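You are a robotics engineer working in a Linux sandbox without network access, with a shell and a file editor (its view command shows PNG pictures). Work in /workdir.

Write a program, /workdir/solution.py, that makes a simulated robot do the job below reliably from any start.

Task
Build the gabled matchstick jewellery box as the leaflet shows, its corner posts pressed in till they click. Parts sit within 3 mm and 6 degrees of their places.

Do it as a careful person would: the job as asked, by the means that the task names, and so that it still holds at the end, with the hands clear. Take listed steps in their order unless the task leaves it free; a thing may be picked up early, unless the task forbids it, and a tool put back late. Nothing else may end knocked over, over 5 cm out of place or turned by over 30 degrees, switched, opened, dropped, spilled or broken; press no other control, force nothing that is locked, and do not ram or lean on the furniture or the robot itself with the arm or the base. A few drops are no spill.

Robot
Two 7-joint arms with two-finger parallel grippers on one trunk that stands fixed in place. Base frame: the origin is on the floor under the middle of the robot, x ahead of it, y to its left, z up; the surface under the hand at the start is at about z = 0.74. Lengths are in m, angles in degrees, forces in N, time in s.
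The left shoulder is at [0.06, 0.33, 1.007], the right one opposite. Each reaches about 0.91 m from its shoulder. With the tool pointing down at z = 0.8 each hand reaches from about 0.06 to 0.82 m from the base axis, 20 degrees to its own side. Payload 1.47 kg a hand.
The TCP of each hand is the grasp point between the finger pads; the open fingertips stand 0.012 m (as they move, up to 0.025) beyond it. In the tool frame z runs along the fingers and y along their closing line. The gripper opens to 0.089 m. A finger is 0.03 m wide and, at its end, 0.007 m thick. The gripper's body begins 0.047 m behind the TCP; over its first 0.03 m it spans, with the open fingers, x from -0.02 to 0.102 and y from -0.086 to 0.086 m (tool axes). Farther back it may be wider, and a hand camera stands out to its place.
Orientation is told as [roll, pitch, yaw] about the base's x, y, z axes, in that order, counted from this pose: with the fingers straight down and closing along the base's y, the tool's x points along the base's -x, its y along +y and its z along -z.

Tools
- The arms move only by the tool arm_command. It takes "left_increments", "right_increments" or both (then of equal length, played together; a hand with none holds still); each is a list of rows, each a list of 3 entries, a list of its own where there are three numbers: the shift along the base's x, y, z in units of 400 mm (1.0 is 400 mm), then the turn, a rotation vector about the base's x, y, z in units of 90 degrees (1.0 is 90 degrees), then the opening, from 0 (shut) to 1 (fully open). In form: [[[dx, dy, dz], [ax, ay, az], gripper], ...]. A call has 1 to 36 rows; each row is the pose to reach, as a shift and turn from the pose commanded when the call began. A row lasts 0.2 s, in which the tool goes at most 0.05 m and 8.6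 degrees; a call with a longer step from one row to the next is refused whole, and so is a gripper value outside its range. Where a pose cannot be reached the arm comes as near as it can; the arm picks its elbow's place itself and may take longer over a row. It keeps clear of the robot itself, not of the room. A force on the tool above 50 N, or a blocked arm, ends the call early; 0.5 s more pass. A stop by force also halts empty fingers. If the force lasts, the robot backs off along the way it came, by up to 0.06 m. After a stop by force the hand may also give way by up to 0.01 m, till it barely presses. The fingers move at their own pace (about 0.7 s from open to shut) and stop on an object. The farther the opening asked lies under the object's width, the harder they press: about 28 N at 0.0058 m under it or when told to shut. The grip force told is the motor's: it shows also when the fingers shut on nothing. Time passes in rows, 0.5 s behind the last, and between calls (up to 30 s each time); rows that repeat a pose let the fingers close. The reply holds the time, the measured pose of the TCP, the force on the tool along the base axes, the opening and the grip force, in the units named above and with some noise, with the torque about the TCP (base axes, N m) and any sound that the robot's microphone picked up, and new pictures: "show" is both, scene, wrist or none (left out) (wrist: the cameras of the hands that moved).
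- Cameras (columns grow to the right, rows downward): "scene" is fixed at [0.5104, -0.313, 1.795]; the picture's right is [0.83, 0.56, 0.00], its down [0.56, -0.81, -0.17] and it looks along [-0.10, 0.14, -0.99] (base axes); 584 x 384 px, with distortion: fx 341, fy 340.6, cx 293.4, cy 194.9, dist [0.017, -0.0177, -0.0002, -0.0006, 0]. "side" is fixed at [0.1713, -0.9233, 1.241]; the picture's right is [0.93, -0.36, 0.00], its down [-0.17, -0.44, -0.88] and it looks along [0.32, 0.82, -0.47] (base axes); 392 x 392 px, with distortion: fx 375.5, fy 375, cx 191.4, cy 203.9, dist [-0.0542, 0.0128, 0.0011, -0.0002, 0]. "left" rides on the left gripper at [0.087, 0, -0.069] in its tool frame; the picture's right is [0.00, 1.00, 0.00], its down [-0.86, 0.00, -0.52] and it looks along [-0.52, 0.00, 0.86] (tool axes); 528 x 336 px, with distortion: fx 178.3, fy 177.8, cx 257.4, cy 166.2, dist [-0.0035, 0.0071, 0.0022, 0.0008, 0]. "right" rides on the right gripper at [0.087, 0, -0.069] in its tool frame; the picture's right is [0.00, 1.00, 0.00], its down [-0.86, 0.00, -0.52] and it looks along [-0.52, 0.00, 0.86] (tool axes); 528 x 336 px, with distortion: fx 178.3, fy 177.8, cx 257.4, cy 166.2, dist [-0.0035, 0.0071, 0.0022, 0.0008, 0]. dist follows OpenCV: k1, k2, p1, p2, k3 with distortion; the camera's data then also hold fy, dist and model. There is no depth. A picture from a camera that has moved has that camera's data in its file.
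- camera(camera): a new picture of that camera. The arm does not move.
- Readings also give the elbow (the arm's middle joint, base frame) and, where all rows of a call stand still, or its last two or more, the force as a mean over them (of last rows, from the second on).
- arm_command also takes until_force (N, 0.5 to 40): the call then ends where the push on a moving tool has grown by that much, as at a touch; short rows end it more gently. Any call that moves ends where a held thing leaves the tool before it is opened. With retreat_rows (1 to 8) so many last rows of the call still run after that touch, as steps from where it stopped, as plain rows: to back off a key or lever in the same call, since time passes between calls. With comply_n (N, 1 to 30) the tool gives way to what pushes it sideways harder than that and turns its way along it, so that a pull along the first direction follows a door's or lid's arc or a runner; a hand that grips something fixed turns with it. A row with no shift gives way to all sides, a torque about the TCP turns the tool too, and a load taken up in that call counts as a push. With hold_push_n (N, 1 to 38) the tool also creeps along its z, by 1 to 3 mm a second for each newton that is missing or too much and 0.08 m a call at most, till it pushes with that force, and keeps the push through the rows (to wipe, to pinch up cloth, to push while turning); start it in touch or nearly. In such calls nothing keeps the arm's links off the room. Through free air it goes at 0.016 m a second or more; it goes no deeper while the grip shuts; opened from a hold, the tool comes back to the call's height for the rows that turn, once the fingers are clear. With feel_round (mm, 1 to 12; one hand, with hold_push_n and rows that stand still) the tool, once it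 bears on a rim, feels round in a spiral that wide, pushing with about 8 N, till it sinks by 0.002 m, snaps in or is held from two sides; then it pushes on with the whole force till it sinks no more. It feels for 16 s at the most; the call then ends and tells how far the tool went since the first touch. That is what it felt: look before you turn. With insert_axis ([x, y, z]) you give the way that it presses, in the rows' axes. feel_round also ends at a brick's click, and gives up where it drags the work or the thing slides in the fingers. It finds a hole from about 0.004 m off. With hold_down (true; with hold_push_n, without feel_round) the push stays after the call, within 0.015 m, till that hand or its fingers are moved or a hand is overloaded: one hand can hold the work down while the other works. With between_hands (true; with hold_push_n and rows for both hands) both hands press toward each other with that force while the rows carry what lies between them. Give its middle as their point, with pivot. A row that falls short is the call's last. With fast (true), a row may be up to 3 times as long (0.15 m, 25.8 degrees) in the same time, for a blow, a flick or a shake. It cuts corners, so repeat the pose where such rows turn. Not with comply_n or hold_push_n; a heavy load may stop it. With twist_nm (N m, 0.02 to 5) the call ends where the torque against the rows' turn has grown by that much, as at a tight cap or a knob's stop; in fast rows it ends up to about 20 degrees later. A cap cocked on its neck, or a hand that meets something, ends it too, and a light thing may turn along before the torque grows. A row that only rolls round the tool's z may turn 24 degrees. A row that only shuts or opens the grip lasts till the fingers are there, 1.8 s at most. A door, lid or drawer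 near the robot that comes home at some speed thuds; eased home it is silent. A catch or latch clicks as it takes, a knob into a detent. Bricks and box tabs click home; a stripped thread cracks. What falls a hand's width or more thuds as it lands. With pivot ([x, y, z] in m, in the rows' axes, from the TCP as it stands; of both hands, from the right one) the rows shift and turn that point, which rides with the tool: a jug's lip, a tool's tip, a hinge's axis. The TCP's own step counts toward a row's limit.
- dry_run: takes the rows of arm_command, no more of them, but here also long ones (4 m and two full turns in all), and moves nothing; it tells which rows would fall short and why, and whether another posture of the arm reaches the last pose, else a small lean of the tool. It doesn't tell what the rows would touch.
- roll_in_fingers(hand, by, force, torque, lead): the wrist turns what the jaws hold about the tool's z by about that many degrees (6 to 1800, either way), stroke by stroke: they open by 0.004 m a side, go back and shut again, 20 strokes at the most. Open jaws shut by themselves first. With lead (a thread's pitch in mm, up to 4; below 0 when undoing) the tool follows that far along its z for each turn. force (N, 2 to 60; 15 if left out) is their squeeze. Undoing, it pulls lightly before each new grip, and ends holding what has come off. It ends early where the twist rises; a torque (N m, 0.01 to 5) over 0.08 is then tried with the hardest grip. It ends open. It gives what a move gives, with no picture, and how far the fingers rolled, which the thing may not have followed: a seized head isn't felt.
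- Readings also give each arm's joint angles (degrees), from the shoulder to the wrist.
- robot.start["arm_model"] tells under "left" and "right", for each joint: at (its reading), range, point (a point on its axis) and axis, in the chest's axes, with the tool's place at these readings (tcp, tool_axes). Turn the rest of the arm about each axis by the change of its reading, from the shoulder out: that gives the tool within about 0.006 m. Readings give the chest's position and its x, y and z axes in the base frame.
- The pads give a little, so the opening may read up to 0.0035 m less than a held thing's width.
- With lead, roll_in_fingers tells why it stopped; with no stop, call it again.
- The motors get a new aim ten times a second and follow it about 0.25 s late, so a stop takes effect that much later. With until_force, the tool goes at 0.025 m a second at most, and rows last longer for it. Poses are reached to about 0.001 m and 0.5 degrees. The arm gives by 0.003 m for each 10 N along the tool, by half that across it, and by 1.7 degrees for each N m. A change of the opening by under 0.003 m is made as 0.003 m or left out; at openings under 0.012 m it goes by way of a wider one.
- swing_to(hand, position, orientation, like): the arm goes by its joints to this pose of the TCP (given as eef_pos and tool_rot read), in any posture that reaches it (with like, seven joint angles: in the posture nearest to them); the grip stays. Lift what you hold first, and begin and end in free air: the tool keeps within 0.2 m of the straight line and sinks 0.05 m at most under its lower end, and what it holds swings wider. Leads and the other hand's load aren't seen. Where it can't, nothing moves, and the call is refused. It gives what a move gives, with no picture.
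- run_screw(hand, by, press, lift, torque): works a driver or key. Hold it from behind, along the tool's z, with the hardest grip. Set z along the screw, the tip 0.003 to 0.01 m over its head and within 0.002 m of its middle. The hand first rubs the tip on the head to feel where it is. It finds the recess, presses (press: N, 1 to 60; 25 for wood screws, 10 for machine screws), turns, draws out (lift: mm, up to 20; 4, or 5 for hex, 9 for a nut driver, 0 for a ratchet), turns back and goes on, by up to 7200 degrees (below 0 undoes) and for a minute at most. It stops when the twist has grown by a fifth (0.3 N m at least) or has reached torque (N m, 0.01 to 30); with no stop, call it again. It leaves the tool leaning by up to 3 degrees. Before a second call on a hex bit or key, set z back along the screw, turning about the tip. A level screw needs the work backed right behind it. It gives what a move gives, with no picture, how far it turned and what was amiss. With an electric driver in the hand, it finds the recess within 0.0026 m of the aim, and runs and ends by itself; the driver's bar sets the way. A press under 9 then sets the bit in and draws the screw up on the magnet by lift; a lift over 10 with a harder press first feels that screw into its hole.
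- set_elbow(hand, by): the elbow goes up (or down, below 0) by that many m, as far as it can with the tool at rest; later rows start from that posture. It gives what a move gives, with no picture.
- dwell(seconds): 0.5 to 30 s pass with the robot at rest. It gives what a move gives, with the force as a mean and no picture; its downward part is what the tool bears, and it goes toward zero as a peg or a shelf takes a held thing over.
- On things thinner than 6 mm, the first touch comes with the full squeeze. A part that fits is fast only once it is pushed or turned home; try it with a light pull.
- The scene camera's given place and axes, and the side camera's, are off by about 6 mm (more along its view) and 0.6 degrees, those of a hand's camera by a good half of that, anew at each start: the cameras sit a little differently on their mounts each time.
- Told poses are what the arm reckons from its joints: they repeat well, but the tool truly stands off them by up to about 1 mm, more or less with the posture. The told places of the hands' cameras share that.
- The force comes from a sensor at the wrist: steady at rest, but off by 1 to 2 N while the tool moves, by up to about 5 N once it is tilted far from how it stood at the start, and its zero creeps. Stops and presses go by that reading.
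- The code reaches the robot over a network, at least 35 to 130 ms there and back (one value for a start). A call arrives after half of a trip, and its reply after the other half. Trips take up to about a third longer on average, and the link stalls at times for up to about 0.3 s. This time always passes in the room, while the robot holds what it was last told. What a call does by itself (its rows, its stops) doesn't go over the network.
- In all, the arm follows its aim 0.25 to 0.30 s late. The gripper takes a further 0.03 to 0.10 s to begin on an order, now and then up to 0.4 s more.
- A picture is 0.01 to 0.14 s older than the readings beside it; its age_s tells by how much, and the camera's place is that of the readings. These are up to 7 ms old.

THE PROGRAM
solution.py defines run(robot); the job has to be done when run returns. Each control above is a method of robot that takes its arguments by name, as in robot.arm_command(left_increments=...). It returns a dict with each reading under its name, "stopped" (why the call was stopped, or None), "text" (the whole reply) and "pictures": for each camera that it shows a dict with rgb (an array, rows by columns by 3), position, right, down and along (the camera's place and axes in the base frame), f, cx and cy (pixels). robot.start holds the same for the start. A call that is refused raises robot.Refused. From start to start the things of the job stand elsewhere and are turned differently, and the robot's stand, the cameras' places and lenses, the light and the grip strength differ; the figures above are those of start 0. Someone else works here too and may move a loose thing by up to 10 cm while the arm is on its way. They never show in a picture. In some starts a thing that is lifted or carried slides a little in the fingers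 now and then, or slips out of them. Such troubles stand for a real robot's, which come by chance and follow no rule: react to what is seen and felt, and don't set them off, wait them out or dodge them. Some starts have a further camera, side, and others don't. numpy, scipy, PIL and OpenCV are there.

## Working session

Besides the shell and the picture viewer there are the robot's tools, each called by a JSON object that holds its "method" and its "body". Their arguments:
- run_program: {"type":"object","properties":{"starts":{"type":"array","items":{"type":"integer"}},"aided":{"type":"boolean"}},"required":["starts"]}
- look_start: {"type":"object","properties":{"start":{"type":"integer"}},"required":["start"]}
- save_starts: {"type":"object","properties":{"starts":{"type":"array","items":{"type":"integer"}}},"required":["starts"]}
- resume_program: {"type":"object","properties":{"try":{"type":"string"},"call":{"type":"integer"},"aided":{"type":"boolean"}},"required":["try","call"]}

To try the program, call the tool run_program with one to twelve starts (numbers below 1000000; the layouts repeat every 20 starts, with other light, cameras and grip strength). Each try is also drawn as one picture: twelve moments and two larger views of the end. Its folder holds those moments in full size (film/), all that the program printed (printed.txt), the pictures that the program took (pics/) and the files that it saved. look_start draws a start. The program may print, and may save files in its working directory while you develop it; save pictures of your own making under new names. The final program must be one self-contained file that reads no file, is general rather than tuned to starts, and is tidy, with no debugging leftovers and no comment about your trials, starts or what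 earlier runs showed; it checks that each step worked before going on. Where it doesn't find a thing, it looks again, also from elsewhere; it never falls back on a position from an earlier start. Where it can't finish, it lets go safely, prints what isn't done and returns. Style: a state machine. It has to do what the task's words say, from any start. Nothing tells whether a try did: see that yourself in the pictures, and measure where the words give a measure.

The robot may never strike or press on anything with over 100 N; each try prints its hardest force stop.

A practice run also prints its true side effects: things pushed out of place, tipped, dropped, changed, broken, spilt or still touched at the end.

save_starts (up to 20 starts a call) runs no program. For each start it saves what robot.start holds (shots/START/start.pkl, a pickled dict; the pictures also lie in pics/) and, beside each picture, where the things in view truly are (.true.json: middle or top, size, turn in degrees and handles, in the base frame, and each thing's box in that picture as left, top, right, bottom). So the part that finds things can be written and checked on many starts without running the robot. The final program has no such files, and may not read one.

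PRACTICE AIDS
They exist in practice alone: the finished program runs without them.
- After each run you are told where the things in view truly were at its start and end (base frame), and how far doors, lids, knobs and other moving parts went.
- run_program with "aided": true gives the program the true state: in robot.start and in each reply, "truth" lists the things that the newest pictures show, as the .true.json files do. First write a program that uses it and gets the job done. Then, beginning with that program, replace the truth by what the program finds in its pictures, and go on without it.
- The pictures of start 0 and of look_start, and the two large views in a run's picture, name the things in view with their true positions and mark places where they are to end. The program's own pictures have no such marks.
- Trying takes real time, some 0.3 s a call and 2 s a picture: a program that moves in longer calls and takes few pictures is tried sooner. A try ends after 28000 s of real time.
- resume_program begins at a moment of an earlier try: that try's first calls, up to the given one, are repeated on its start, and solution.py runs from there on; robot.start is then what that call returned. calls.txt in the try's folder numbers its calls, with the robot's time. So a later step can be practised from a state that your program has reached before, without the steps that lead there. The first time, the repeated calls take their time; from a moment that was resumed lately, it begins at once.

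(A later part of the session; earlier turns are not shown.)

```bash
cd /workdir && cat src/40_arm.py src/45_space.py
```

```text
# --------------------------------------------------------------------------
# The arms.
# --------------------------------------------------------------------------

DOWNWARD = np.diag([-1.0, 1.0, -1.0])
FULL_OPENING = 89.0
ARM_RADII = np.r_[[90] * 6, 80, 75, 75, 65, 55, [50] * 4]
FIRM, SLID = np.array([0.6, 0.8, 0.7, 0.3, 0.4, 0.4]), np.array([1.5, 0.8, 1.5, 0.3, 1.5, 0.4])


class Hitch(Exception):
    """A step did not go as planned."""


class Lost(Hitch):
    """The board is not where it was thought to be."""


def pointing(yaw, lean=0.0):
    """Tool axes: straight down, leant about the closing line, then turned about the vertical."""
    return turn(EZ * yaw) @ turn(EY * lean) @ DOWNWARD


class Gripper(Shape):
    """The gripper at one opening, in the tool's frame."""

    def __init__(self, width):
        half = width / 2
        self.tip = tip = np.sqrt(55 ** 2 - (half - 9) ** 2) - 30
        link = np.array([(4, -40), (13, -22), (48, -66), (48, -80), (4, -62)]) + (half, tip)
        fingers = mirrored([box(16, (half, half + 7), (tip - 8, tip), HAND),
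                            box(16, (half, half + 13), (tip - 40, tip - 8), HAND)], 1)
        palm = [[(x, y, z), (-x, y, z), (-x, -y, z), (x, -y, z)] for x, y, z in ((20, 50, -47), (38, 55, -85))]
        bulk = mirrored([prism(link, 0, (-12, 12), HAND)], 1)
        bulk += [Solid(*palm, HAND), box(38, 55, (-150, -85), HAND), box((-58, -35), 15, (-122, -80), HAND)]
        camera = prism([(37, -130), (37, -114), (80, -62), (108, -76), (100, -100)], 1, (-14, 14), HAND)
        super().__init__(fingers + bulk + [camera])
        self.from_camera = Shape(fingers + bulk)
        self.tips = np.array([(x, side * y, tip - rise) for x in (-16, -8, 0, 8, 16) for side in (1, -1)
                              for y, rise in ((half, 0), (half + 7, 0), (half + 13, 8))])
        self.fingers = np.vstack([s.skin(5) for s in fingers])
        self.bulk = np.vstack([s.skin(12) for s in bulk + [camera]])


@functools.cache
def gripper_at(width):
    return Gripper(width)


def gripper(width):
    return gripper_at(round(float(np.clip(width, 0, FULL_OPENING))))


class Chain:
    """Kinematics of one arm, for many postures at once."""

    def __init__(self, start, name):
        model = start["arm_model"][name]
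        chest = pose(np.array(start["chest position"]) * 1000, np.array(start["chest axes"]).T)
        self.at = np.array(model["at"])
        self.limits = np.array(model["range"])
        self.points = carry(chest, np.array(model["point"]) * 1000)
        self.axes = unit(np.array(model["axis"]) @ chest[:3, :3].T)
        self.tool = chest @ pose(np.array(model["tcp"]) * 1000,
                                 Rotation.from_matrix(np.array(model["tool_axes"]).T).as_matrix())
        self.shoulder = self.points[0]

    def forward(self, joints):
        """Tool poses, and points and axes of the joints."""
        joints = np.atleast_2d(joints)
        turns = Rotation.from_rotvec(((joints - self.at)[..., None] * self.axes).reshape(-1, 3), degrees=True)
        links = np.tile(np.eye(4), (len(joints), 7, 1, 1))
        links[..., :3, :3] = turns.as_matrix().reshape(-1, 7, 3, 3)
        links[..., :3, 3] = self.points - np.einsum("njab,jb->nja", links[..., :3, :3], self.points)
        for j in range(1, 7):
            links[:, j] = links[:, j - 1] @ links[:, j]
        points = np.einsum("njab,jb->nja", links[..., :3, :3], self.points) + links[..., :3, 3]
        return links[:, 6] @ self.tool, points, np.einsum("njab,jb->nja", links[..., :3, :3], self.axes)

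    def solve(self, tools, seeds=None, rounds=30):
        """Joints near the seeds (else with the elbow up) for these tool poses, and whether they reach them."""
        tools = np.reshape(tools, (-1, 4, 4))
        if seeds is None:
            toward = tools[:, :3, 3] - 250 * tools[:, :3, 2] - self.shoulder
            joints = np.tile([0.0, 25.0, 0.0, 100.0, 0.0, 55.0, 0.0], (len(tools), 1))
            joints[:, 0] = np.degrees(np.arctan2(toward[:, 1], toward[:, 0])) * self.axes[0, 2]
            now, _, axes = self.forward(joints)
            side = np.cross(now[:, :3, 1], tools[:, :3, 1])
            joints[:, 6] = np.degrees(np.arctan2(np.sum(side * axes[:, 6], 1),
                                                 np.sum(now[:, :3, 1] * tools[:, :3, 1], 1)))
            freedom = np.array([1, 1, 0.05, 1, 1, 1, 1])
        else:
            joints = np.array(np.broadcast_to(seeds, (len(tools), 7)), float)
            freedom = np.ones(7)
        for _ in range(rounds):
            now, points, axes = self.forward(joints)
            missing = Rotation.from_matrix(tools[:, :3, :3] @ now[:, :3, :3].transpose(0, 2, 1)).as_rotvec()
            error = np.c_[tools[:, :3, 3] - now[:, :3, 3], 300 * missing]
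            size = np.linalg.norm(error, axis=1)
            if size.max() < 0.05:
                break
            slopes = np.concatenate([np.cross(axes, now[:, None, :3, 3] - points), 300 * axes], 2) * freedom[:, None]
            damped = slopes.transpose(0, 2, 1) @ slopes + 60 * np.eye(6)
            change = (slopes @ np.linalg.solve(damped, error[..., None]))[..., 0] * freedom
            joints += np.degrees(change * np.minimum(1, 0.35 / (np.abs(change).max(1, keepdims=True) + 1e-9)))
        if seeds is None:
            joints[:, 6] = (joints[:, 6] + 180) % 360 - 180
        return joints, size < 0.5

    def room(self, joints):
        """Degrees left before the nearest joint limit or the stretched elbow."""
        joints = np.atleast_2d(joints)
        to_limits = np.minimum(joints - self.limits[:, 0], self.limits[:, 1] - joints).min(1)
        return np.minimum(to_limits, joints[:, 3] - 23)

    def balls(self, joints, width=None):
        """Centres and radii of balls that enclose the arm and, if its opening is given, the gripper."""
        tools, points, _ = self.forward(joints)
        solids = [] if width is None else gripper(width).solids
        links = [np.linspace(points[:, a], points[:, b], 4, axis=1) for a, b in ((1, 3), (3, 5), (5, 6))]
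        riding = np.array([EZ * -190, EZ * -235, EZ * -275] + [solid.middle for solid in solids])
        return np.concatenate(links + [carry_all(tools, riding)], 1), np.r_[ARM_RADII, [s.radius for s in solids]]


class Hand:
    """One arm with its gripper and camera.

    tool:    the pose that the robot reports; aim is the one it was last told
    mount:   how the camera truly sits, from its told place
    shift:   takes reported poses to where the camera last saw them to be
    in_hand: the pose of the load in the tool's frame; it is expected near `gripped`, closely so if `firm`
    """

    def __init__(self, robot, name):
        self.robot, self.name = robot, name
        self.chain = Chain(robot.start, name)
        self.mount, self.shift = np.eye(4), np.eye(4)
        self.clicks = 0
        self.read(robot.start)
        self.aim = self.tool.copy()
        self.opening = self.width
        self.camera = inverse(self.tool) @ View(robot.start["pictures"][name]).told
        self.side = np.sign(self.chain.shoulder[1])
        self.load = self.in_hand = self.gripped = self.firm = self.load_width = None
        self.tare()

    def read(self, reply):
        def reading(key):
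            return np.array(reply[f"{self.name}_{key}"], float)

        axes = Rotation.from_euler("xyz", reading("tool_rot"), degrees=True).as_matrix() @ DOWNWARD
        self.tool = pose(reading("eef_pos") * 1000, axes)
        self.joints = reading("joint angles")
        self.wrench = np.r_[reading("contact_force"), reading("moment")]
        self.width = float(reading("width")) * 1000
        self.clicks += "snap" in reply["text"] or "click" in reply["text"]
        self.reply = reply

    def tare(self):
        self.zero = self.wrench

    @property
    def force(self):
        return (self.wrench - self.zero)[:3]

    @property
    def touching(self):
        return self.force[2] > 1.2 or np.linalg.norm((self.wrench - self.zero)[3:]) > 0.12

    @property
    def seen(self):
        return self.shift @ self.tool

    def tool_for(self, frame):
        """The pose to tell the robot for the load to be at this one."""
        return inverse(self.shift) @ frame @ inverse(self.in_hand)

    def outline(self):
        """Points on the gripper and on what it holds, in the tool's frame."""
        points = [gripper(self.width).fingers[::4], gripper(self.width).bulk]
        if self.load:
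            points.append(carry(self.in_hand, self.load.shape.skin))
        return np.vstack(points)

    def glide(self, *goals, opening=None, stride=40.0, rest=0, **options):
        """Moves the tool straight through the goals; False if one of the options stopped it."""
        if opening is not None:
            self.opening = float(np.clip(opening, 0, FULL_OPENING))
        path, here = [], self.aim
        for goal in goals or [self.aim]:
            shift, spin = goal[:3, 3] - here[:3, 3], turn_of(goal[:3, :3] @ here[:3, :3].T)
            count = max(int(np.ceil(max(np.linalg.norm(shift) / stride, np.linalg.norm(spin) / 8.0))), 1)
            path += [pose(here[:3, 3] + shift * s, turn(spin * s) @ here[:3, :3])
                     for s in np.arange(1, count + 1) / count]
            here = goal
        path += path[-1:] * rest
        while path:
            spins = np.array([turn_of(p[:3, :3] @ self.aim[:3, :3].T) for p in path[:36]])
            wide = np.flatnonzero(np.linalg.norm(spins, axis=1) > 160)
            count = wide[0] if len(wide) else len(spins)
            rows = [[((p[:3, 3] - self.aim[:3, 3]) / 400).tolist(), (spin / 90).tolist(), self.opening / FULL_OPENING]
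                    for p, spin in zip(path[:count], spins)]
            self.read(self.robot.arm_command(**{self.name + "_increments": rows}, **options))
            self.aim, path = path[count - 1], path[count:]
            if self.reply["stopped"] or "out of reach" in self.reply["text"]:
                self.aim = self.tool.copy()
                self.check_load()
                if not (options and self.reply["stopped"]):
                    raise Hitch(f"the {self.name} hand did not get where it was sent")
                return False
        self.check_load()
        return True

    @property
    def holding(self):
        return self.load is not None and abs(self.width - self.load_width) < min(2.5, self.load_width / 2)

    def check_load(self):
        if self.load and (not self.holding or "left the tool" in self.reply["text"]):
            raise Hitch(f"the {self.load.kind.name} has left the fingers")

    def hold(self, part, plan, firm):
        """Shuts the fingers on the part; they centre it and square it between them."""
        self.glide(opening=0, rest=2)
        TRACE("width", self.width, plan.width)
        if abs(self.width - plan.width) > min(2.5, 0.7 * plan.width):
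            self.set_opening(plan.pick_opening)
            raise Hitch(f"the fingers did not close on the {part.kind.name}")
        slide = step_of(inverse(self.seen) @ part.pose @ plan.grip) * (1, 0, 1, 0, 1, 0)
        self.gripped = self.in_hand = twist(slide) @ inverse(plan.grip)
        self.load, self.load_width, self.firm = part, self.width, firm

    def let_go(self, opening):
        self.load.pose = self.seen @ self.in_hand
        self.load = None
        self.glide(opening=max(opening, 14), rest=1)

    def swing(self, goal, joints):
        """Goes to the goal by the joints, in short swings; on long ones the robot may pick another posture."""
        count = int(np.abs(joints - self.joints)[:6].max() // (14 if goal[2, 2] > -0.5 else 60)) + 1
        postures = np.linspace(self.joints, joints, count + 1)[1:]
        for tool, posture in zip([*self.chain.forward(postures)[0][:-1], goal], postures):
            angles = Rotation.from_matrix(tool[:3, :3] @ DOWNWARD).as_euler("xyz", degrees=True)
            self.read(self.robot.swing_to(hand=self.name, position=(tool[:3, 3] / 1000).tolist(),
                                          orientation=angles.tolist(), like=posture.tolist()))
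            self.aim = self.tool.copy() if self.reply["stopped"] else tool
            self.check_load()
            if self.reply["stopped"]:
                raise Hitch(f"the {self.name} hand was stopped on its way")

    def settle(self):
        self.read(self.robot.dwell(seconds=0.5))

    def set_opening(self, opening):
        if abs(opening - self.opening) > 1:
            self.glide(opening=opening, rest=1)

    def poise(self, goal):
        """Brings the tool exactly to the goal; only a move of some length, from above, lands that well."""
        corners = carry(self.in_hand, self.load.shape.corners)
        heights = carry(goal, corners)[:, 2]
        lowest = corners[heights < heights.min() + 3]
        for _ in range(4):
            self.glide(raised(goal, 3), goal, rest=1)
            miss = np.abs(carry(self.tool, lowest) - carry(goal, lowest))[:, :2].max()
            if miss < 0.35:
                return
            self.aim = self.aim @ twist(step_of(inverse(self.aim) @ self.tool) * (0.5 if miss < 0.8 else 1))

    def lower(self, depth, stride, **options):
        """Goes straight down, or up, in rows of this length."""
        return self.glide(raised(self.aim, -depth), stride=stride, **options)

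    def bear_down(self, force, rows, **options):
        """Pushes down with a steady force."""
        self.glide(rest=rows - 1, hold_push_n=force, insert_axis=[0, 0, -1], **options)
        self.aim = self.tool.copy()

    def ease(self):
        """Rises till the tool hardly pushes."""
        for _ in range(5):
            if self.force[2] < 2.5:
                return
            self.lower(-self.force[2] / 2.2, 4, rest=1)

    def withdraw(self, height):
        """Rises into free air."""
        self.lower(-height, 8, rest=1)
        self.aim = self.tool.copy()


# --------------------------------------------------------------------------
# Free space.
# --------------------------------------------------------------------------

class Relief:
    """Heights of the things on the table, on a grid of 1 mm."""

    ORIGIN, SIZE = np.array([100, -750]), np.array([1000, 1500])

    def __init__(self, bodies, ground=None):
        self.heights = ground.heights.copy() if ground else np.full(self.SIZE, TABLE_HEIGHT, np.float32)
        self.widened = {}
        for body in bodies:
            for solid in body.shape.solids:
                corners = carry(body.pose, solid.corners)[:, :2] - self.ORIGIN
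                first, last = np.clip([corners.min(0), corners.max(0) + 2], 0, self.SIZE).astype(int)
                patch = self.heights[first[0]:last[0], first[1]:last[1]]
                xs, ys = [self.ORIGIN[k] + np.arange(first[k], last[k]) for k in (0, 1)]
                patch[:] = np.maximum(patch, solid.tops(body.pose, xs, ys))

    def heaped(self, rise, least=TABLE_HEIGHT):
        """This relief raised, and filled up to a level."""
        result = Relief([], self)
        np.maximum(self.heights + rise, least, out=result.heights)
        return result

    def levels(self, centre, reach):
        """The heights round a spot that offer the most room to lie on."""
        first, last = np.clip([centre[:2] - reach - self.ORIGIN, centre[:2] + reach - self.ORIGIN], 0, self.SIZE).astype(int)
        heights = self.heights[first[0]:last[0], first[1]:last[1]].ravel()
        levels = [TABLE_HEIGHT, BOARD_HEIGHT]
        for _ in range(4):
            heights = heights[np.abs(heights[:, None] - levels).min(1) > 3.5]
            if len(heights) > 800:
                levels.append(float(np.bincount(np.round(heights).astype(int)).argmax()))
        return levels

    def cells(self, points):
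        index = np.clip((points[..., :2] - self.ORIGIN + 0.5).astype(np.int32), 0, self.SIZE - 1)
        return index[..., 0], index[..., 1]

    @staticmethod
    def room(free):
        """For each cell, how far it is to one that is not free."""
        return cv2.distanceTransform(free.astype(np.uint8), cv2.DIST_L2, 5)

    def headroom(self, points, margin):
        """How far each point is above everything that lies within the margin beside it."""
        if margin not in self.widened:
            form = cv2.MORPH_ELLIPSE if margin < 10 else cv2.MORPH_RECT
            self.widened[margin] = cv2.dilate(self.heights, cv2.getStructuringElement(form, (2 * margin + 1,) * 2))
        return points[..., 2] - self.widened[margin][self.cells(points)]

    def under(self, frames, points, margin):
        """The least headroom of a set of points, at each of many poses."""
        chunks = np.array_split(frames, 1 + len(frames) * len(points) // 300000)
        return np.concatenate([self.headroom(carry_all(chunk, points), margin).min(1) for chunk in chunks])

    def under_arm(self, chain, joints):
        centres, radii = chain.balls(joints)
        return (self.headroom(centres, 45) - radii).min(1)


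def apart(one, other):
    """The least gap between an arm's balls, in each of its postures, and the other arm's in all of theirs."""
    centres = other[0].reshape(-1, 3)
    distances = np.linalg.norm(one[0][:, :, None] - centres, axis=-1)
    return (distances - one[1][:, None] - np.tile(other[1], len(other[0]))).min((1, 2))


def route(hand, other, relief, goal, joints):
    """Poses and postures, over the things and clear of the other arm, between which the arm can swing."""
    chain, outline = hand.chain, hand.outline()
    relief = relief.heaped(0, BOARD_HEIGHT + 30)
    obstacle = other.chain.balls(other.joints, other.width)
    ends, seeds = np.array([hand.tool, goal]), np.array([hand.joints, joints])
    needed = np.maximum(14 - relief.under(ends, outline, 12), 0)
    lifts = sorted(itertools.product((0, 25, 50, 80, 120, 170), repeat=3), key=lambda h: h[0] + h[1] + 1.5 * h[2])
    lifts = np.array(lifts) + np.r_[needed, 0]
    tops = [np.array([raised(end, h) for h in lifts[:, k]]) for k, end in enumerate(ends)]
    (first, leaves), (last, arrives) = [chain.solve(top, seed) for top, seed in zip(tops, seeds)]
    halfway = np.array([raised(tool, h) for tool, h in zip(chain.forward((first + last) / 2)[0], lifts[:, 2])])
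    middle, passes = chain.solve(halfway, (first + last) / 2)
    for k in np.flatnonzero(leaves & arrives & passes):
        stops = [first[k], middle[k], last[k]]
        path = np.vstack([np.linspace(a, b, int(np.abs(b - a).max() / 1.5) + 2) for a, b in zip(stops, stops[1:])])
        whole = np.vstack([np.linspace(seeds[0], first[k], 4)[1:], path[::3], np.linspace(last[k], seeds[1], 4)])
        if (chain.room(np.array(stops)).min() > 0 and relief.under(chain.forward(path)[0], outline, 12).min() > 10
                and relief.under_arm(chain, path).min() > 0
                and apart(chain.balls(whole, hand.width), obstacle).min() > 0):
            direct = lifts[k, 2] == 0 and np.abs(last[k] - first[k]).max() < 70
            return [(tops[0][k], first[k])] + [(halfway[k], middle[k])] * (not direct) + [(tops[1][k], last[k])]
    return None
```

```bash
cd /workdir && cat src/47_grasp.py src/48_shove.py
```

```text
# --------------------------------------------------------------------------
# Choosing a grip that works both where a part lies and where it is to go.
# --------------------------------------------------------------------------

BROAD, RUN_IN = 52, 42


class Grips:
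    """The ways to take a kind of part: tool poses in its frame, with their widths and costs."""

    def __init__(self, kind):
        entries = []
        for number, (axis, region, aim, frame) in enumerate(kind.pinches):
            closing, one, two = np.roll(np.eye(3), -axis, 0)
            width = np.ptp(region.corners[:, axis])
            depths = np.arange(-3, 12, 0.75) if width > BROAD else np.arange(-6, 25, 1.5)
            shifts = np.array(list(itertools.product(range(-12, 13, 3), depths)))
            face = aim + np.mgrid[-45:45, -45:45].reshape(2, -1).T @ np.array([one, two])
            face = face[region.holds(face)] - aim
            ample = min(len(face), 350 if width > BROAD else 600)
            off_centre = np.linalg.norm((np.array(aim) - kind.pinches[0][2])[:2])
            for angle, flip in itertools.product(range(0, 360, 10), (1, -1)):
                along = turn(closing * angle) @ one
                axes = np.column_stack([np.cross(flip * closing, along), flip * closing, along])
                across, depth = (face @ axes)[:, ::2].T[:, None] - shifts.T[:, :, None]
                pad = (np.abs(across) < 14.5) & (depth < -0.5) & (depth > -33)
                area = pad.sum(1)
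                drift = np.linalg.norm(pad @ face / np.maximum(area, 1)[:, None], axis=1)
                cost = 4 * np.log(ample / np.clip(area, 1, ample)) + drift / 6
                cost += np.abs(shifts[:, 0]) / 20 + off_centre / 20 + 4 * (width > BROAD)
                for k in np.flatnonzero(area > 0.16 * ample):
                    tool = frame @ pose(aim + axes @ (shifts[k, 0], 0, shifts[k, 1] - gripper(width).tip), axes)
                    entries.append((cost[k], tool, width, number * 1000 + (angle + 1) * flip))
        entries.sort(key=lambda entry: entry[0])
        columns = [np.array(column) for column in zip(*entries)]
        free = by_width(columns[2], lambda rows, width: ~kind.holds(
            carry_all(columns[1][rows], gripper(width + 3.5).tips), 1.0).any(1))
        self.costs, self.tools, self.widths, self.groups = [column[free] for column in columns]


grips_of = functools.cache(Grips)


def by_width(widths, test):
    """Runs a test on the rows of each width in turn."""
    passed = np.zeros(len(widths), bool)
    for width in np.unique(widths):
        passed[widths == width] = test(widths == width, width)
    return passed


def upward(kind, frame):
    """The way out for a part at this pose: square to the side that it rests on."""
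    ways = np.vstack([(frame @ kind.likes)[:, :3, :3] @ rest[2] for rest in kind.rests])
    best = ways[ways[:, 2].argmax()]
    return best if 0.75 < best[2] < 0.998 else EZ


def standing_off(part, tool):
    """The pose from which the gripper makes its way in to the part."""
    return raised(tool, 25) if part.level else tool @ placed(z=-RUN_IN)


class Berth:
    """A part at a pose among the other things: which grips leave room for the gripper there, and reach it.

    The gripper comes straight down or, to a part that is tilted, in along its fingers.
    """

    PLAYS = (16, 11, 7)

    def __init__(self, kind, frame, relief, lift, tilted=False):
        self.kind, self.grips, self.frames = kind, grips_of(kind), frame @ kind.likes
        self.around, self.alone, self.lift, self.tilted = relief, Relief([Body(kind, frame)]), lift, tilted
        self.leans = np.degrees(np.arccos(np.clip(-self.frames[:, 2, :3] @ self.grips.tools[:, :3, 2].T, -1, 1)))
        self.usable = (self.leans < 95) & (tilted | (np.abs(self.frames[:, 2, :3] @ self.grips.tools[:, :3, 1].T) < 0.32))
        like, grip = np.nonzero(self.usable)
        tools = self.frames[like] @ self.grips.tools[grip]
        self.usable[like, grip] = by_width(self.grips.widths[grip], lambda rows, width: (
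            (relief.under(tools[rows], gripper(width + 1).tips, 1) > (0 if width > BROAD else 1.2))
            & self.clear(tools[rows], gripper(width + 8).tips, 2, 1.2)))

    def clear(self, tools, points, margin, headroom):
        """At which tool poses these points of the gripper stay clear, there and on the way there."""
        good = self.alone.under(tools @ placed(z=-RUN_IN * self.tilted), points, margin) > headroom
        for back in np.linspace(0, RUN_IN, 4) if self.tilted else (0,):
            good[good] = self.around.under(tools[good], points - back * EZ, margin) > headroom
            if self.tilted:
                local = carry_all(inverse(self.frames[0]) @ tools[good], points - back * EZ)
                good[good] = ~self.kind.holds(local, margin).any(1)
        return good

    def play(self, tools, widths):
        """How much wider than the part the fingers can be opened at each pose; 0 where they do not fit."""
        plays = np.zeros(len(tools))
        for play in self.PLAYS:
            todo = np.flatnonzero(plays == 0)
            plays[todo] = play * by_width(widths[todo], lambda rows, width: (
                self.clear(tools[todo[rows]], gripper(width + play).fingers, 2, 1)
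                & self.clear(tools[todo[rows]], gripper(width + play).bulk, 6, 3)))
        return plays

    def rate(self, hands, chosen, max_lean):
        """For each hand and grip, the cheapest way there: cost, pose of the part, joints and opening."""
        like, grip = np.nonzero(self.usable[:, chosen] & (self.leans[:, chosen] < max_lean))
        grip = chosen[grip]
        tools = self.frames[like] @ self.grips.tools[grip]
        plays = self.play(tools, self.grips.widths[grip])
        costs = (self.leans[like, grip] / 35) ** 2 + (self.PLAYS[0] - plays) / 10
        ways = {}
        for hand in hands:
            wrists = np.linalg.norm(tools[:, :3, 3] - 250 * tools[:, :3, 2] - hand.chain.shoulder, axis=1)
            rows = np.flatnonzero((plays > 0) & (wrists < 760))
            if not len(rows):
                continue
            joints, good = hand.chain.solve(tools[rows])
            lifted, rises = hand.chain.solve(raised(tools[rows], self.lift), joints, 8)
            room = np.minimum(hand.chain.room(joints), hand.chain.room(lifted))
            good &= rises & (room > 3) & (self.around.under_arm(hand.chain, joints) > 0)
            totals = costs[rows] + (np.maximum(30 - room, 0) / 14) ** 2
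            for k in sorted(np.flatnonzero(good), key=lambda k: -totals[k]):
                row = rows[k]
                ways[hand, grip[row]] = (totals[k], self.frames[like[row]], joints[k],
                                         self.grips.widths[grip[row]] + plays[row])
        return ways


class Plan:
    """A hand and a grip, with the part's pose, the joints and the opening at both ends."""

    def __init__(self, hand, grips, index, here, there):
        self.hand, self.grip, self.width = hand, grips.tools[index], grips.widths[index]
        self.key = (hand.name, grips.groups[index])
        self.cost = grips.costs[index] + here[0] + there[0] + np.abs(here[2] - there[2]).max() / 300
        self.pick, self.pick_joints, self.pick_opening = here[1:]
        self.put, self.put_joints, self.put_opening = there[1:]


def shortlist(berths, max_lean, tries):
    """Of the grips that may suit all these berths, a few from each direction."""
    groups = berths[0].grips.groups
    chosen = np.flatnonzero(np.all([(b.usable & (b.leans < max_lean)).any(0) for b in berths], 0))
    ranks = np.zeros(len(chosen), int)
    for group in np.unique(groups[chosen]):
        rows = groups[chosen] == group
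        ranks[rows] = np.arange(rows.sum())
    return chosen[np.isin(ranks, np.arange(tries) * np.arange(2, tries + 2))]


def direct(hands, source, target, banned):
    """The cheapest plan by which one hand takes a part from one berth to another, in a list, or None."""
    for max_lean, tries, enough in ((22, 3, 5), (52, 4, 8), (95, 12, np.inf)):
        here = source.rate(hands, shortlist((source, target), max_lean, tries), max_lean)
        there = target.rate({hand for hand, _ in here}, np.array(sorted({grip for _, grip in here}), int), max_lean)
        plans = [Plan(hand, source.grips, grip, here[hand, grip], there[hand, grip])
                 for hand, grip in there if (hand, grip) in here]
        best = min((plan for plan in plans if plan.key not in banned), key=lambda plan: plan.cost, default=None)
        if best and best.cost < enough:
            return [best]
    return None


RELAY_PLAY, RELAY_BACK = 18, 140


def stays_clear(tools, width, shape, margin):
    """At which poses an open gripper can come in along its fingers without touching the shape."""
    points = np.vstack([gripper(width + RELAY_PLAY).fingers[::3], gripper(width + RELAY_PLAY).bulk[::2]])
    sweep = np.vstack([points - back * EZ for back in (0, 12, 30, 60)])
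    return ~shape.holds(carry_all(tools, sweep), margin).any(1)


def meeting(hands, tools, relief):
    """A pose of a part in the air where both hands reach their grips on it, and their joints; or None."""
    rotations = Rotation.random(1500, random_state=0).as_matrix()
    ease = sum(rotations @ tool[:3, 2] @ unit(np.array([0.35, -0.65 * hand.side, -0.65]))
               for hand, tool in zip(hands, tools))
    middle = np.mean([tool[:3, 3] for tool in tools], 0)
    frames = np.array([pose((x, 0, z) - rotation @ middle, rotation) for z in (900, 980, 1050)
                       for rotation in rotations[np.argsort(-ease)[:40]] for x in (400, 480)])
    good, near, far = np.ones(len(frames), bool), [], []
    for hand, tool in zip(hands, tools):
        joints, reached = hand.chain.solve(frames @ tool)
        drawn, leaves = hand.chain.solve(frames @ tool @ placed(z=-RELAY_BACK), joints, 12)
        good &= reached & leaves & (np.minimum(hand.chain.room(joints), hand.chain.room(drawn)) > 6)
        good &= (relief.under(frames @ tool, gripper(60).bulk, 12) > 50) & (relief.under_arm(hand.chain, joints) > 0)
        near.append(joints)
        far.append(drawn)
    for k in np.flatnonzero(good):
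        close, away = [[hand.chain.balls(q[k], 60) for hand, q in zip(hands, postures)] for postures in (near, far)]
        arms = [hand.chain.balls(joints[k]) for hand, joints in zip(hands, near)]
        if all(apart(arms[a], close[b]) > 0 and apart(away[a], close[b]) > 10 for a, b in ((0, 1), (1, 0))):
            return frames[k], near[0][k], near[1][k]
    return None


def cheapest(ways, grips, count):
    """The hands and grips of the cheapest ways, no more than two from one direction."""
    chosen = {}
    for hand, grip in sorted(ways, key=lambda key: ways[key][0] + grips.costs[key[1]]):
        chosen.setdefault((hand, grips.groups[grip]), []).append((hand, grip))
    return [key for keys in chosen.values() for key in keys[:2]][:count]


def relay(hands, source, target, banned):
    """Two plans: one hand picks the part up and holds it out, the other takes it on; or None."""
    kind, grips = source.kind, source.grips
    here, there = [berth.rate(hands, shortlist([berth], 60, 6), 60) for berth in (source, target)]
    takers = [(hand, grip) for hand, grip in cheapest(there, grips, 120)
              if stays_clear(grips.tools[grip][None], grips.widths[grip], kind, 0)[0]]
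    pairs = []
    for giver, first in cheapest(here, grips, 40):
        seconds = np.array([grip for hand, grip in takers if hand is not giver], int)
        if (giver.name, grips.groups[first]) in banned or not len(seconds):
            continue
        taker = hands[giver is hands[0]]
        grip, width = grips.tools[first], grips.widths[first]
        for like in kind.likes[::1 + len(kind.likes) // 5] if stays_clear(grip[None], width, kind, 0)[0] else ():
            tools = inverse(grip) @ like @ grips.tools[seconds]
            free = by_width(grips.widths[seconds], lambda rows, other: stays_clear(
                tools[rows], other, gripper(width + RELAY_PLAY / 2), 6))
            pairs += [(here[giver, first][0] + there[taker, second][0] + grips.costs[[first, second]].sum(),
                       giver, taker, first, second, like) for second in seconds[free]]
    for _, giver, taker, first, second, like in sorted(pairs, key=lambda pair: pair[0])[:90:3]:
        met = meeting((giver, taker), (grips.tools[first], like @ grips.tools[second]), source.around)
        if met:
            held_out = (0, met[0], met[1], grips.widths[first] + RELAY_PLAY)
            taken = (0, met[0] @ like, met[2], grips.widths[second] + RELAY_PLAY)
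            return [Plan(giver, grips, first, here[giver, first], held_out),
                    Plan(taker, grips, second, taken, there[taker, second])]
    return None


def free_places(kind, relief):
    """Poses in which a part could be put down on the mat, the usual way up first."""
    radius = np.linalg.norm(kind.high - kind.low) / 2
    room = relief.room(np.abs(relief.heights - BOARD_HEIGHT) < 0.5)
    cells = np.argwhere(room[::10, ::10] > 0.55 * radius) * 10
    if not len(cells):
        return
    merit = 8 * np.minimum(room[tuple(cells.T)] - radius, 40) - np.linalg.norm(cells + Relief.ORIGIN - (450, 0), axis=1)
    spot = cells[merit.argmax()] + Relief.ORIGIN
    for rest, yaw in itertools.product(kind.rests[kind.rack is not None:], (0, 90, 180, 270, 45, 135, 225, 315)):
        rotation = turn(EZ * yaw) @ rest
        frame = pose(np.r_[spot - rotation[:2] @ kind.middle, BOARD_HEIGHT - (kind.corners @ rotation[2]).min()], rotation)
        if relief.under(frame[None], kind.skin, 6)[0] > -0.5:
            yield frame


# --------------------------------------------------------------------------
# Pushing a part that cannot be gripped where it lies.
# --------------------------------------------------------------------------

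PUSHERS = [turn(lean) @ pointing(yaw) for lean in (EY * 0, EY * -20, EX * 20, EX * -20, EY * 20, EY * -40)
           for yaw in (90, 270, 0, 180)]


def freer_places(hands, part, relief, board):
    """Level shifts along which the part runs free and stays on the table; those that end best come first."""
    def outside(points):
        return np.maximum(np.abs(carry(inverse(board.pose), points)[:, :2]) - (180, 570), 0).max()

    def sunk(points):
        return np.mean(relief.headroom(points, 0) < -2.5)

    core = carry(part.pose, part.kind.core)
    flats = [relief.room(np.abs(relief.heights - level) < 0.5) for level in (TABLE_HEIGHT, BOARD_HEIGHT)]
    open_air = relief.room(relief.heights < BOARD_HEIGHT + 35)
    options = []
    for heading in range(0, 360, 15):
        for shift in np.outer(range(15, 230, 15), turn(EZ * heading) @ EX):
            points = core + shift
            if sunk(points) > sunk(core) + 0.02 or outside(points) > outside(core) + 3:
                break
            cells = relief.cells(points)
            reach = min(np.linalg.norm((part.middle + shift - hand.chain.shoulder)[:2]) for hand in hands)
            merit = 2 * max(np.mean(np.minimum(flat[cells] / 15, 1)) for flat in flats)
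            merit += min(open_air[cells].min() / 80, 1) - max(reach - 580, 0) / 80 - np.linalg.norm(shift) / 400
            options.append((merit, shift))
    return [shift for _, shift in sorted(options, key=lambda option: -option[0])]


def shoves(hands, part, relief, board, tried):
    """Ways to push the part to a freer place with shut fingers: hand, tool poses at both ends, joints, shift."""
    shut, skin, with_part = gripper(0), carry(part.pose, part.kind.skin), Relief([part], relief)
    shifts = freer_places(hands, part, relief, board)
    for shift in [shift for shift in shifts if all(unit(shift) @ way < 0.9 for way in tried)][:60]:
        way = unit(shift)
        heading = np.column_stack([way, np.cross(EZ, way), EZ])
        ahead, aside, _ = ((skin - part.middle) @ heading).T
        rear = ahead[np.abs(aside) < 10].min(initial=0)
        flank = skin[(np.abs(aside) < 10) & (ahead < rear + 8), 2].max(initial=0)
        for pusher, back in itertools.product(PUSHERS, (13, 23)):
            axes = heading @ pusher
            tips = shut.tips @ axes.T
            start = part.middle + way * (rear - back) - axes[:, 2] * shut.tip
            path = np.array([pose(start + way * s, axes) for s in np.linspace(0, back - 8 + way @ shift, 25)])
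            path[:, 2, 3] += max(1.5 - relief.under(path, shut.fingers, 2).min(), 4 - relief.under(path, shut.bulk, 6).min())
            if (path[0, 2, 3] + tips[:, 2].min() > flank - 2.5
                    or with_part.under(path[:1], np.vstack([shut.fingers, shut.bulk]), 1)[0] < 0.5):
                continue
            for hand in sorted(hands, key=lambda h: np.linalg.norm(start - h.chain.shoulder)):
                first, reached = hand.chain.solve(path[0])
                joints, good = hand.chain.solve(np.r_[path[::6], [raised(path[0], 60), raised(path[-1], 60)]], first)
                if (reached[0] and good.all() and hand.chain.room(joints).min() > 5
                        and relief.under_arm(hand.chain, joints).min() > 0):
                    yield hand, path[0], path[-1], first[0], shift
```

```bash
cd /workdir && cat src/50_world.py
```

```text
# --------------------------------------------------------------------------
# What the robot knows of its table, and how it looks and moves about there.
# --------------------------------------------------------------------------

VIEW_SPREAD = np.array([1, 1, 1, 0.15, 0.15, 0.15])
KIT = ((LID, 1), (BASE, 1), (ROOF, 2), (LONG_WALL, 2), (END_WALL, 2), (GABLE, 2), (POST, 4), (CUSHION, 1),
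       (DISH, 2), (RIDGE, 1), (FINIAL, 2))


def green_patch(views):
    """The pose of the board from the green of its mat, or None if that is not all in view."""
    cell = 4
    grid = np.moveaxis(np.mgrid[100:1100:cell, -800:800:cell, BOARD_HEIGHT:BOARD_HEIGHT + 1], 0, -1)[:, :, 0]
    green = np.zeros(grid.shape[:2], bool)
    for view in views:
        places, depth = view.project(grid)
        r, g, b = np.moveaxis(view.colours(places), -1, 0)
        green |= (depth > 0) & view.inside(places) & (g > 1.25 * r + 4) & (g > 1.05 * b)
    green = ndimage.binary_opening(green)
    labels, count = ndimage.label(ndimage.maximum_filter(green, 50))
    if not count:
        return None
    largest = green & (labels == np.bincount(labels[green]).argmax())
    centre, size, yaw = cv2.minAreaRect(grid[largest][:, :2].astype(np.float32))
    if np.abs(np.sort(size) - (320, 820)).max() > 35:
        return None
    return placed(*centre, BOARD_HEIGHT, (yaw + 90 * (size[0] > size[1]) + 90) % 180 - 90)


class World:
    def __init__(self, robot):
        self.robot = robot
        self.hands = [Hand(robot, "left"), Hand(robot, "right")]
        self.board = self.table = None
        self.racks, self.built, self.loose = [], [], []

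    @property
    def scene(self):
        return [self.table, self.board] + self.racks + self.built + self.loose if self.board else []

    def other(self, hand):
        return self.hands[hand is self.hands[0]]

    def relief(self, without=None, spaces=(LEAFLET_SPACE,)):
        bodies = [body for body in self.scene[1:] if body is not without]
        return Relief(bodies + [Body(space, self.board.pose) for space in spaces if self.board])

    def airspace(self):
        """The relief to look about over: higher while a part is missing, which may lie on top of anything."""
        return self.relief().heaped(65 if self.missing() else 0)

    def picture(self, camera):
        mounts = {hand.name: hand.mount for hand in self.hands}
        view = View(self.robot.camera(camera=camera)["pictures"][camera], mounts.get(camera, np.eye(4)))
        view.hands = [Body(gripper(hand.width).from_camera if hand.name == camera else gripper(hand.width), hand.tool)
                      for hand in self.hands]
        return view

    def travel(self, hand, goal, joints, relief):
        """Lifts the hand, swings it over and lowers it to the goal; False if there is no such way."""
        other = self.other(hand)
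        if other.load:
            relief = Relief([Body(other.load.kind, other.seen @ other.in_hand)], relief)
        stops = hand.load and route(hand, other, relief.heaped(12), goal, joints)
        stops = stops or route(hand, other, relief, goal, joints)
        if stops is None:
            return False
        if gap(stops[0][0], hand.tool)[0] > 3:
            hand.glide(stops[0][0])
        try:
            for stop in stops[1:]:
                hand.swing(*stop)
        except self.robot.Refused:
            return False
        if gap(goal, hand.aim)[0] > 1:
            hand.glide(goal)
        return True

    def cleared(self, hand, tool):
        """The tool pose, raised till the hand and its load are above the things beside them."""
        return raised(tool, max(15 - self.relief(spaces=()).under(tool[None], hand.outline(), 12)[0], 0))

    def hover(self, hand, tool, joints):
        """Goes to the tool pose, or as far above it as is clear, in a posture near these joints."""
        tool = self.cleared(hand, tool)
        return self.travel(hand, tool, hand.chain.solve(tool, joints)[0][0], self.relief())

    def lift_clear(self, hand):
        """Raises the hand till it and its load are above the things beside them."""
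        sunk = -self.relief(spaces=()).under(hand.tool[None], hand.outline(), 12)[0]
        hand.withdraw(np.clip(sunk + 12, 15, 130) + max(hand.force[2], 0) / 1.5)

    def take_up(self, hand, tools, relief, beside=None):
        """Goes to the first of these tool poses that is free and within reach."""
        other = self.other(hand)
        obstacle = other.chain.balls(other.joints if beside is None else beside, other.width)
        tools = tools[relief.under(tools, hand.outline(), 12) > 14]
        for batch in np.split(tools, range(40, len(tools), 40))[:8] if len(tools) else ():
            joints, good = hand.chain.solve(batch)
            good &= (hand.chain.room(joints) > 6) & (relief.under_arm(hand.chain, joints) > 0)
            good &= apart(hand.chain.balls(joints, hand.width), obstacle) > 5
            if any(self.travel(hand, batch[k], joints[k], relief) for k in np.flatnonzero(good)[:3]):
                return True
        return False

    def park(self, hand):
        spots = np.array([pose((x, hand.side * 540, 1070), pointing(180 + hand.side * 35)) for x in (300, 360)])
        return (gap(hand.tool, spots[0])[0] < 70 or self.take_up(hand, spots, self.airspace())
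                or self.take_up(hand, spots, self.relief()))

    def back_off(self, hand):
        """Moves a hand that is hemmed in a short way to where it has more room."""
        other, relief, options = self.other(hand), self.relief(spaces=()), []
        obstacle = other.chain.balls(other.joints, other.width)
        for way in itertools.product((-1, 0, 1), (-1, 0, 1), (0.1, 1)):
            tools = np.array([pose(unit(np.array(way)) * length) @ hand.tool for length in range(0, 61, 10)])
            joints, good = hand.chain.solve(tools, hand.joints)
            rooms = np.array([relief.under(tools, hand.outline(), 6), relief.under_arm(hand.chain, joints) + 20,
                              apart(hand.chain.balls(joints, hand.width), obstacle), 3 * hand.chain.room(joints)])
            if good.all() and np.all(rooms >= np.minimum(rooms[:, :1], 10)):
                options.append((np.minimum(rooms[:, -1], 80).sum(), tools[-1]))
        if options:
            hand.glide(max(options, key=lambda option: option[0])[1], stride=15)

    def make_way(self, hand):
        """Parks the other hand, and this one first if it stands in the way."""
        other = self.other(hand)
        for _ in range(3):
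            if self.park(other) or self.park(hand) and self.park(other):
                return
            self.back_off(other)
            self.back_off(hand)
        raise Hitch(f"the {other.name} hand found no way aside")

    def push(self, hand, part, start, end):
        """Pushes a part along. If it is caught at its foot, wipes the fingers across its end to stand it up."""
        self.look([hand])
        start, end = inverse(hand.shift) @ start, inverse(hand.shift) @ end
        way = unit(end[:3, 3] - start[:3, 3])
        if hand.glide(raised(start, 20), start, stride=4.5, rest=1, until_force=5):
            blocked = not hand.glide(end, stride=4.5, until_force=5)
            part.pose = pose(way * max(gap(hand.tool, start)[0] - 8, 0)) @ part.pose
            face = part.pose[:3, np.argmin(part.kind.high - part.kind.low)]
            if blocked and not part.level and abs(face @ way) < 0.5:
                hand.glide(pose(27 * unit(face * (1, 1, 0.5)) * np.sign(face[2])) @ hand.aim, stride=3, until_force=8)
            hand.glide(pose(-6 * way) @ hand.aim, stride=2)
        self.lift_clear(hand)

    def look_down(self, hand, spot, yaw, height, relief):
        """A view from straight above a spot, or from as near to that as the arm gets."""
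        inward = unit((hand.chain.shoulder - spot) * (1, 1, 0))
        options = sorted(itertools.product((0, 40, 80, 130, 200), (0, 40, 80, 130), (0, 25, -25, 50, -50, 90, -90)),
                         key=lambda o: o[0] + o[1] + abs(o[2]))
        tools = []
        for back, rise, swerve in options:
            axes = pointing(yaw + swerve, 24)
            tools.append(pose(spot + inward * back + EZ * (height + rise) - axes @ hand.camera[:3, 3], axes))
        if not self.take_up(hand, np.array(tools), relief):
            return None
        hand.set_opening(0)
        hand.settle()
        return self.picture(hand.name)

    def find_board(self):
        for hand in self.hands:
            self.make_way(hand)
        views = [self.picture("scene")]
        frame = green_patch(views)
        for hand in self.hands:
            if frame is None:
                views.append(self.look_down(hand, np.array([500, hand.side * 200, BOARD_HEIGHT]), 180, 450, self.airspace()))
                self.make_way(self.other(hand))
                frame = green_patch([view for view in views if view])
        if frame is None:
            raise Hitch("the board was not found")
        if self.board is None:
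            self.board, self.table = Body(PLAIN_BOARD, frame), Body(TABLE_TOP, frame)
        elif np.any(np.array(gap(frame, self.board.pose)) > (20, 3)):
            move = frame @ inverse(self.board.pose)
            for body in self.scene:
                body.pose = move @ body.pose

    def tour(self, shift):
        """Views of the whole board, with each hand's camera fitted to them."""
        relief = Relief([Body(UNSEEN_SPACE, self.board.pose)], self.airspace())
        views = {}
        for hand in self.hands:
            self.make_way(hand)
            stations = ((-170, 400, -20), (50, 400, 30), (80, 230, -30), (60, 70, -70), (-140, 70, -20), (-150, 240, 40))
            taken = [self.look_down(hand, carry(self.board.pose, (x + shift, hand.side * (y - shift), 0)),
                                    180 + hand.side * yaw, 240, relief) for x, y, yaw in stations]
            views[hand] = [view for view in taken if view]
        return self.calibrate(views)

    def close_ups(self, spot):
        """Views of a spot from three sides."""
        relief = self.airspace()
        spot = spot - EZ * max(self.relief().headroom(spot, 12) - 15, 0)
        for hand in sorted(self.hands, key=lambda h: np.linalg.norm(spot - h.chain.shoulder)):
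            self.make_way(hand)
            toward = spot - hand.chain.shoulder
            yaw = np.degrees(np.arctan2(toward[1], toward[0]))
            taken = [self.look_down(hand, spot + turn(EZ * yaw) @ (x, y, 0), 180 + yaw, 160, relief)
                     for x, y in ((0, 70), (-80, 0), (0, -70))]
            views = [view for view in taken if view]
            if len(views) > 1:
                self.locate(views)
                return views
        return []

    def calibrate(self, views):
        """Fits the place of the board, and that of each camera on its hand, to the outline and grid of the mat."""
        every = sum(views.values(), [])
        mounts = [Unknown(taken, (3, 3, 3, 0.4, 0.4, 0.4)) for taken in views.values()]
        stand = Unknown(self.scene, (10, 10, 0.3, 0.02, 0.02, 1), self.board.pose)
        for self.board.shape, reaches in ((PLAIN_BOARD, (20, 12, 6)), (BOARD, (4, 3, 2))):
            fit(every, [self.board], self.scene, mounts + [stand], reaches)
        for hand, mount in zip(views, mounts):
            hand.mount = hand.mount @ twist(mount.step)
        for view in every:
            fit([view], [self.board], self.scene, [Unknown([view], VIEW_SPREAD / 2)], (2, 2))
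        return every

    def locate(self, views, held=(), movable=()):
        """Fits the views to the board and the box; returns the unknowns and the matches."""
        unknowns = [Unknown([view], VIEW_SPREAD) for view in views] + list(movable)
        matches = fit(views, [self.board] + self.built, self.scene + list(held), unknowns, (4, 2.5, 1.5))
        share, count = support(matches, self.board)
        if count > 40 and share < 0.35:
            raise Lost("the board is not where it was")
        return unknowns, matches

    def look(self, hands, movable=()):
        """Views from these hands where they stand, with the unknowns and matches that place them."""
        reply = self.robot.dwell(seconds=0.5)
        for hand in self.hands:
            hand.read(reply)
            hand.check_load()
            if hand.load:
                hand.load.pose = hand.seen @ hand.in_hand
        views = [self.picture(hand.name) for hand in hands]
        unknowns, matches = self.locate(views, [hand.load for hand in self.hands if hand.load], movable)
        self.note(hands, views)
        return views, unknowns, matches

    @staticmethod
    def note(hands, views):
        for hand, view in zip(hands, views):
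            hand.shift = view.pose @ inverse(view.told @ hand.mount)

    def follow_load(self, hand, views, wide, drops=range(-3, 13, 3)):
        """Tries out whether the load has slid or, unless it is held firmly, turned in the fingers."""
        part, pads = hand.load, pose(EZ * (gripper(hand.width).tip - 10))
        down = unit(-hand.tool[2, :3] * (1, 0, 1))
        firm = hand.firm and not wide
        guesses = [(drop, 0, 0) for drop in drops] + [(0, 4, 0), (0, -4, 0), (0, 0, 4), (0, 0, -4)] * (not firm)
        if wide:
            guesses = itertools.product(drops, (-4, 0, 4), range(-16, 17, 4))
        spread = np.hypot(FIRM, np.r_[1.5 * down, 0, 0, 0]) if firm else SLID
        trials = []
        for drop, aside, spin in guesses:
            slide = pads @ pose(down * drop + np.cross(EY, down) * aside, turn(EY * spin)) @ inverse(pads)
            part.pose = hand.seen @ slide @ hand.gripped
            matches = fit(views, [part], self.scene + [part], [Unknown([part], spread, hand.seen)], (3, 1.5))
            in_hand = inverse(hand.seen) @ part.pose
            shifts = carry(in_hand, part.kind.corners) - carry(hand.gripped, part.kind.corners)
            moved = abs(shifts.mean(0) @ down) > 3 if firm else np.abs(shifts).max() > 1.8
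            if firm:
                in_hand = pose(down * (shifts.mean(0) @ down)) @ hand.gripped
            trials.append((evidence(matches, part) - 12 * moved, support(matches, part)[0], moved, in_hand))
        _, share, moved, in_hand = max(trials, key=lambda trial: trial[0])
        unmoved = max([trial[1] for trial in trials if not trial[2]], default=0)
        if share < 0.42 and max(drops) < 15:
            self.follow_load(hand, views, not firm, range(-3, 25, 3))
        elif moved and share > np.clip(unmoved + 0.25 * hand.firm, 0.45, 0.6):
            TRACE("slid", step_of(in_hand @ inverse(hand.gripped)), share, wide, max([t[:2] for t in trials if not t[2]], default=(0, 0)), max(t[0] for t in trials))
            hand.gripped, hand.in_hand, hand.firm = in_hand, in_hand, firm

    def measure_load(self, hand, watchers, carrier, wide):
        """Finds how the load lies in the fingers, and how the box and the load's carrier stand beneath it."""
        part = hand.load
        movable = [Unknown(self.built, (0.4, 0.4, 0.02, 0.02, 0.02, 0.15), self.built[0].pose)]
        if carrier in self.built[1:]:
            movable.append(Unknown([carrier], (0.3, 0.3, 0.1, 0.1, 0.1, 0.2)))
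        views, unknowns, settled = self.look(watchers, movable)
        self.follow_load(hand, views, wide)
        part.pose = hand.seen @ hand.gripped
        slide = Unknown([part], FIRM if hand.firm else SLID, hand.seen)
        slide.advance(step_of(hand.in_hand @ inverse(hand.gripped)))
        matches = fit(views, [part], self.scene + [part], unknowns + [slide], (3, 2, 1.5), settled)
        self.note(watchers, views)
        hand.in_hand = inverse(hand.seen) @ part.pose
        TRACE("measure", views, part, matches + settled, slide)
        TRACE("carrier", support(settled, carrier))

    def refit(self, part, views, guesses):
        """Fits a part from each of these poses and keeps the best; returns the share and number of its edge samples."""
        trials = []
        for part.pose in guesses:
            matches = fit(views, [part], self.scene, [Unknown([part], FREE / 3, pose(part.middle))], (4, 2.5, 1.5))
            trials.append((evidence(matches, part) + 12 * (not trials), support(matches, part)[0],
                           sum(len(match["edge"]) for match in matches), part.pose))
        _, share, count, part.pose = max(trials, key=lambda trial: trial[0])
        return share, count

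    def watch(self, worker, goal, anew):
        """Brings the other hand's camera to where it sees the load go down to the goal; if anew, to another place."""
        observer, load = self.other(worker), worker.load
        points = carry(raised(goal, load.kind.stroke + 3), load.kind.core[:60])
        points = points[np.argsort(points[:, 2])[:30]]
        spot = points.mean(0)
        tool = worker.tool_for(raised(goal, load.kind.stroke + 3))
        relief = self.relief()
        options = []
        for azimuth, elevation, distance in itertools.product(range(0, 360, 20), (15, 28, 40, 52), (175, 210, 260)):
            back = turn(EZ * azimuth) @ turn(EY * -elevation) @ EX
            eye = spot + back * distance
            sights = points + (eye - points) * np.linspace(0.03, 0.8, 40)[:, None, None]
            hidden = (relief.headroom(sights, 1) < 0) | gripper(worker.width).holds(carry(inverse(tool), sights))
            merit = (1.1 - hidden.any(0).mean()) * (0.25 + abs(back @ tool[:3, 1])) / distance
            if anew and np.linalg.norm(eye - carry(observer.tool, observer.camera[:3, 3])) < 90:
                merit /= 3
            for roll in (0, 45, -45):
                right = unit(np.cross(EZ, back))
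                axes = np.column_stack([right, np.cross(right, back), -back]) @ turn(EZ * roll) @ turn(EX * -8)
                options.append((merit * (1 - abs(roll) / 400), pose(eye, axes) @ inverse(observer.camera)))
        tools = np.array([tool for _, tool in sorted(options, key=lambda option: -option[0])])
        tools = tools[np.linalg.norm(tools[:, :3, 3] - 250 * tools[:, :3, 2] - observer.chain.shoulder, axis=1) < 720]
        postures = worker.chain.solve(np.array([worker.tool, worker.tool_for(goal), raised(worker.tool, 40)]),
                                      worker.joints)[0]
        observer.set_opening(0)
        around = Relief([Body(load.kind, frame) for frame in (goal, worker.seen @ worker.in_hand)], relief)
        return self.take_up(observer, tools, around, postures)

    def take_stock(self, views, centre, reach, efforts, hints):
        """Within reach of the centre, checks the loose parts and looks for all that are missing."""
        for part in [part for part in self.loose if np.all(np.abs(part.middle - centre)[:2] < reach)]:
            before = part.pose
            share = confirm(views, [part], self.scene, FLAT / 3 if part.flat else FREE / 3, (2, 2))
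            if share < 0.55:
                part.pose = before
                if share + gain(views, part, self.scene) < 0.75:
                    self.loose.remove(part)
                    hints = hints + [part]
        if not self.missing():
            return
        hints = [hint for hint in hints if np.all(np.abs(hint.middle - centre)[:2] < reach)]
        levels = self.relief(spaces=()).levels(centre, reach) if max(efforts) else [TABLE_HEIGHT, BOARD_HEIGHT]
        top = max([max(levels) + 100] + [hint.corners[:, 2].max() + 30 for hint in hints])
        volume = Volume(views, np.r_[centre[:2] - reach, TABLE_HEIGHT - 3], np.r_[centre[:2] + reach, top])
        for body in self.scene[2:]:
            volume.claim(body)
        for effort in efforts:
            for kind, count in self.missing():
                proposed = proposals(kind, count, volume, levels, effort, hints)
                for part, *rack in find(kind, count, proposed, views, self.scene, self.relief(spaces=())):
                    (self.built if kind is BASE else self.loose).append(part)
                    part.vague = np.max(reach) > 200 and (kind is FINIAL or not part.flat)
                    self.racks += [r for r in rack if all(gap(r.pose, known.pose)[0] > 15 for known in self.racks)]
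                    for body in [part] + rack:
                        volume.claim(body)

    def rack_of(self, part):
        """The rack that the part stands in, in a list."""
        return [rack for rack in self.racks if rack.shape is part.kind.rack and part.flat
                and gap(rack.pose, part.pose)[0] < 3]

    def empty_racks(self, part):
        """The poses in which the part could stand in a rack that nothing else is in or on."""
        relief = self.relief(part, ())
        frames = [rack.pose for rack in self.racks if rack.shape is part.kind.rack]
        return [frame for frame in frames if relief.under(frame[None], part.kind.core, 0)[0] > -12]

    def missing(self):
        known = self.built + self.loose + [hand.load for hand in self.hands if hand.load]
        counts = [(kind, count - sum(part.kind is kind for part in known)) for kind, count in KIT]
        return [(kind, count) for kind, count in counts if count > 0]
```

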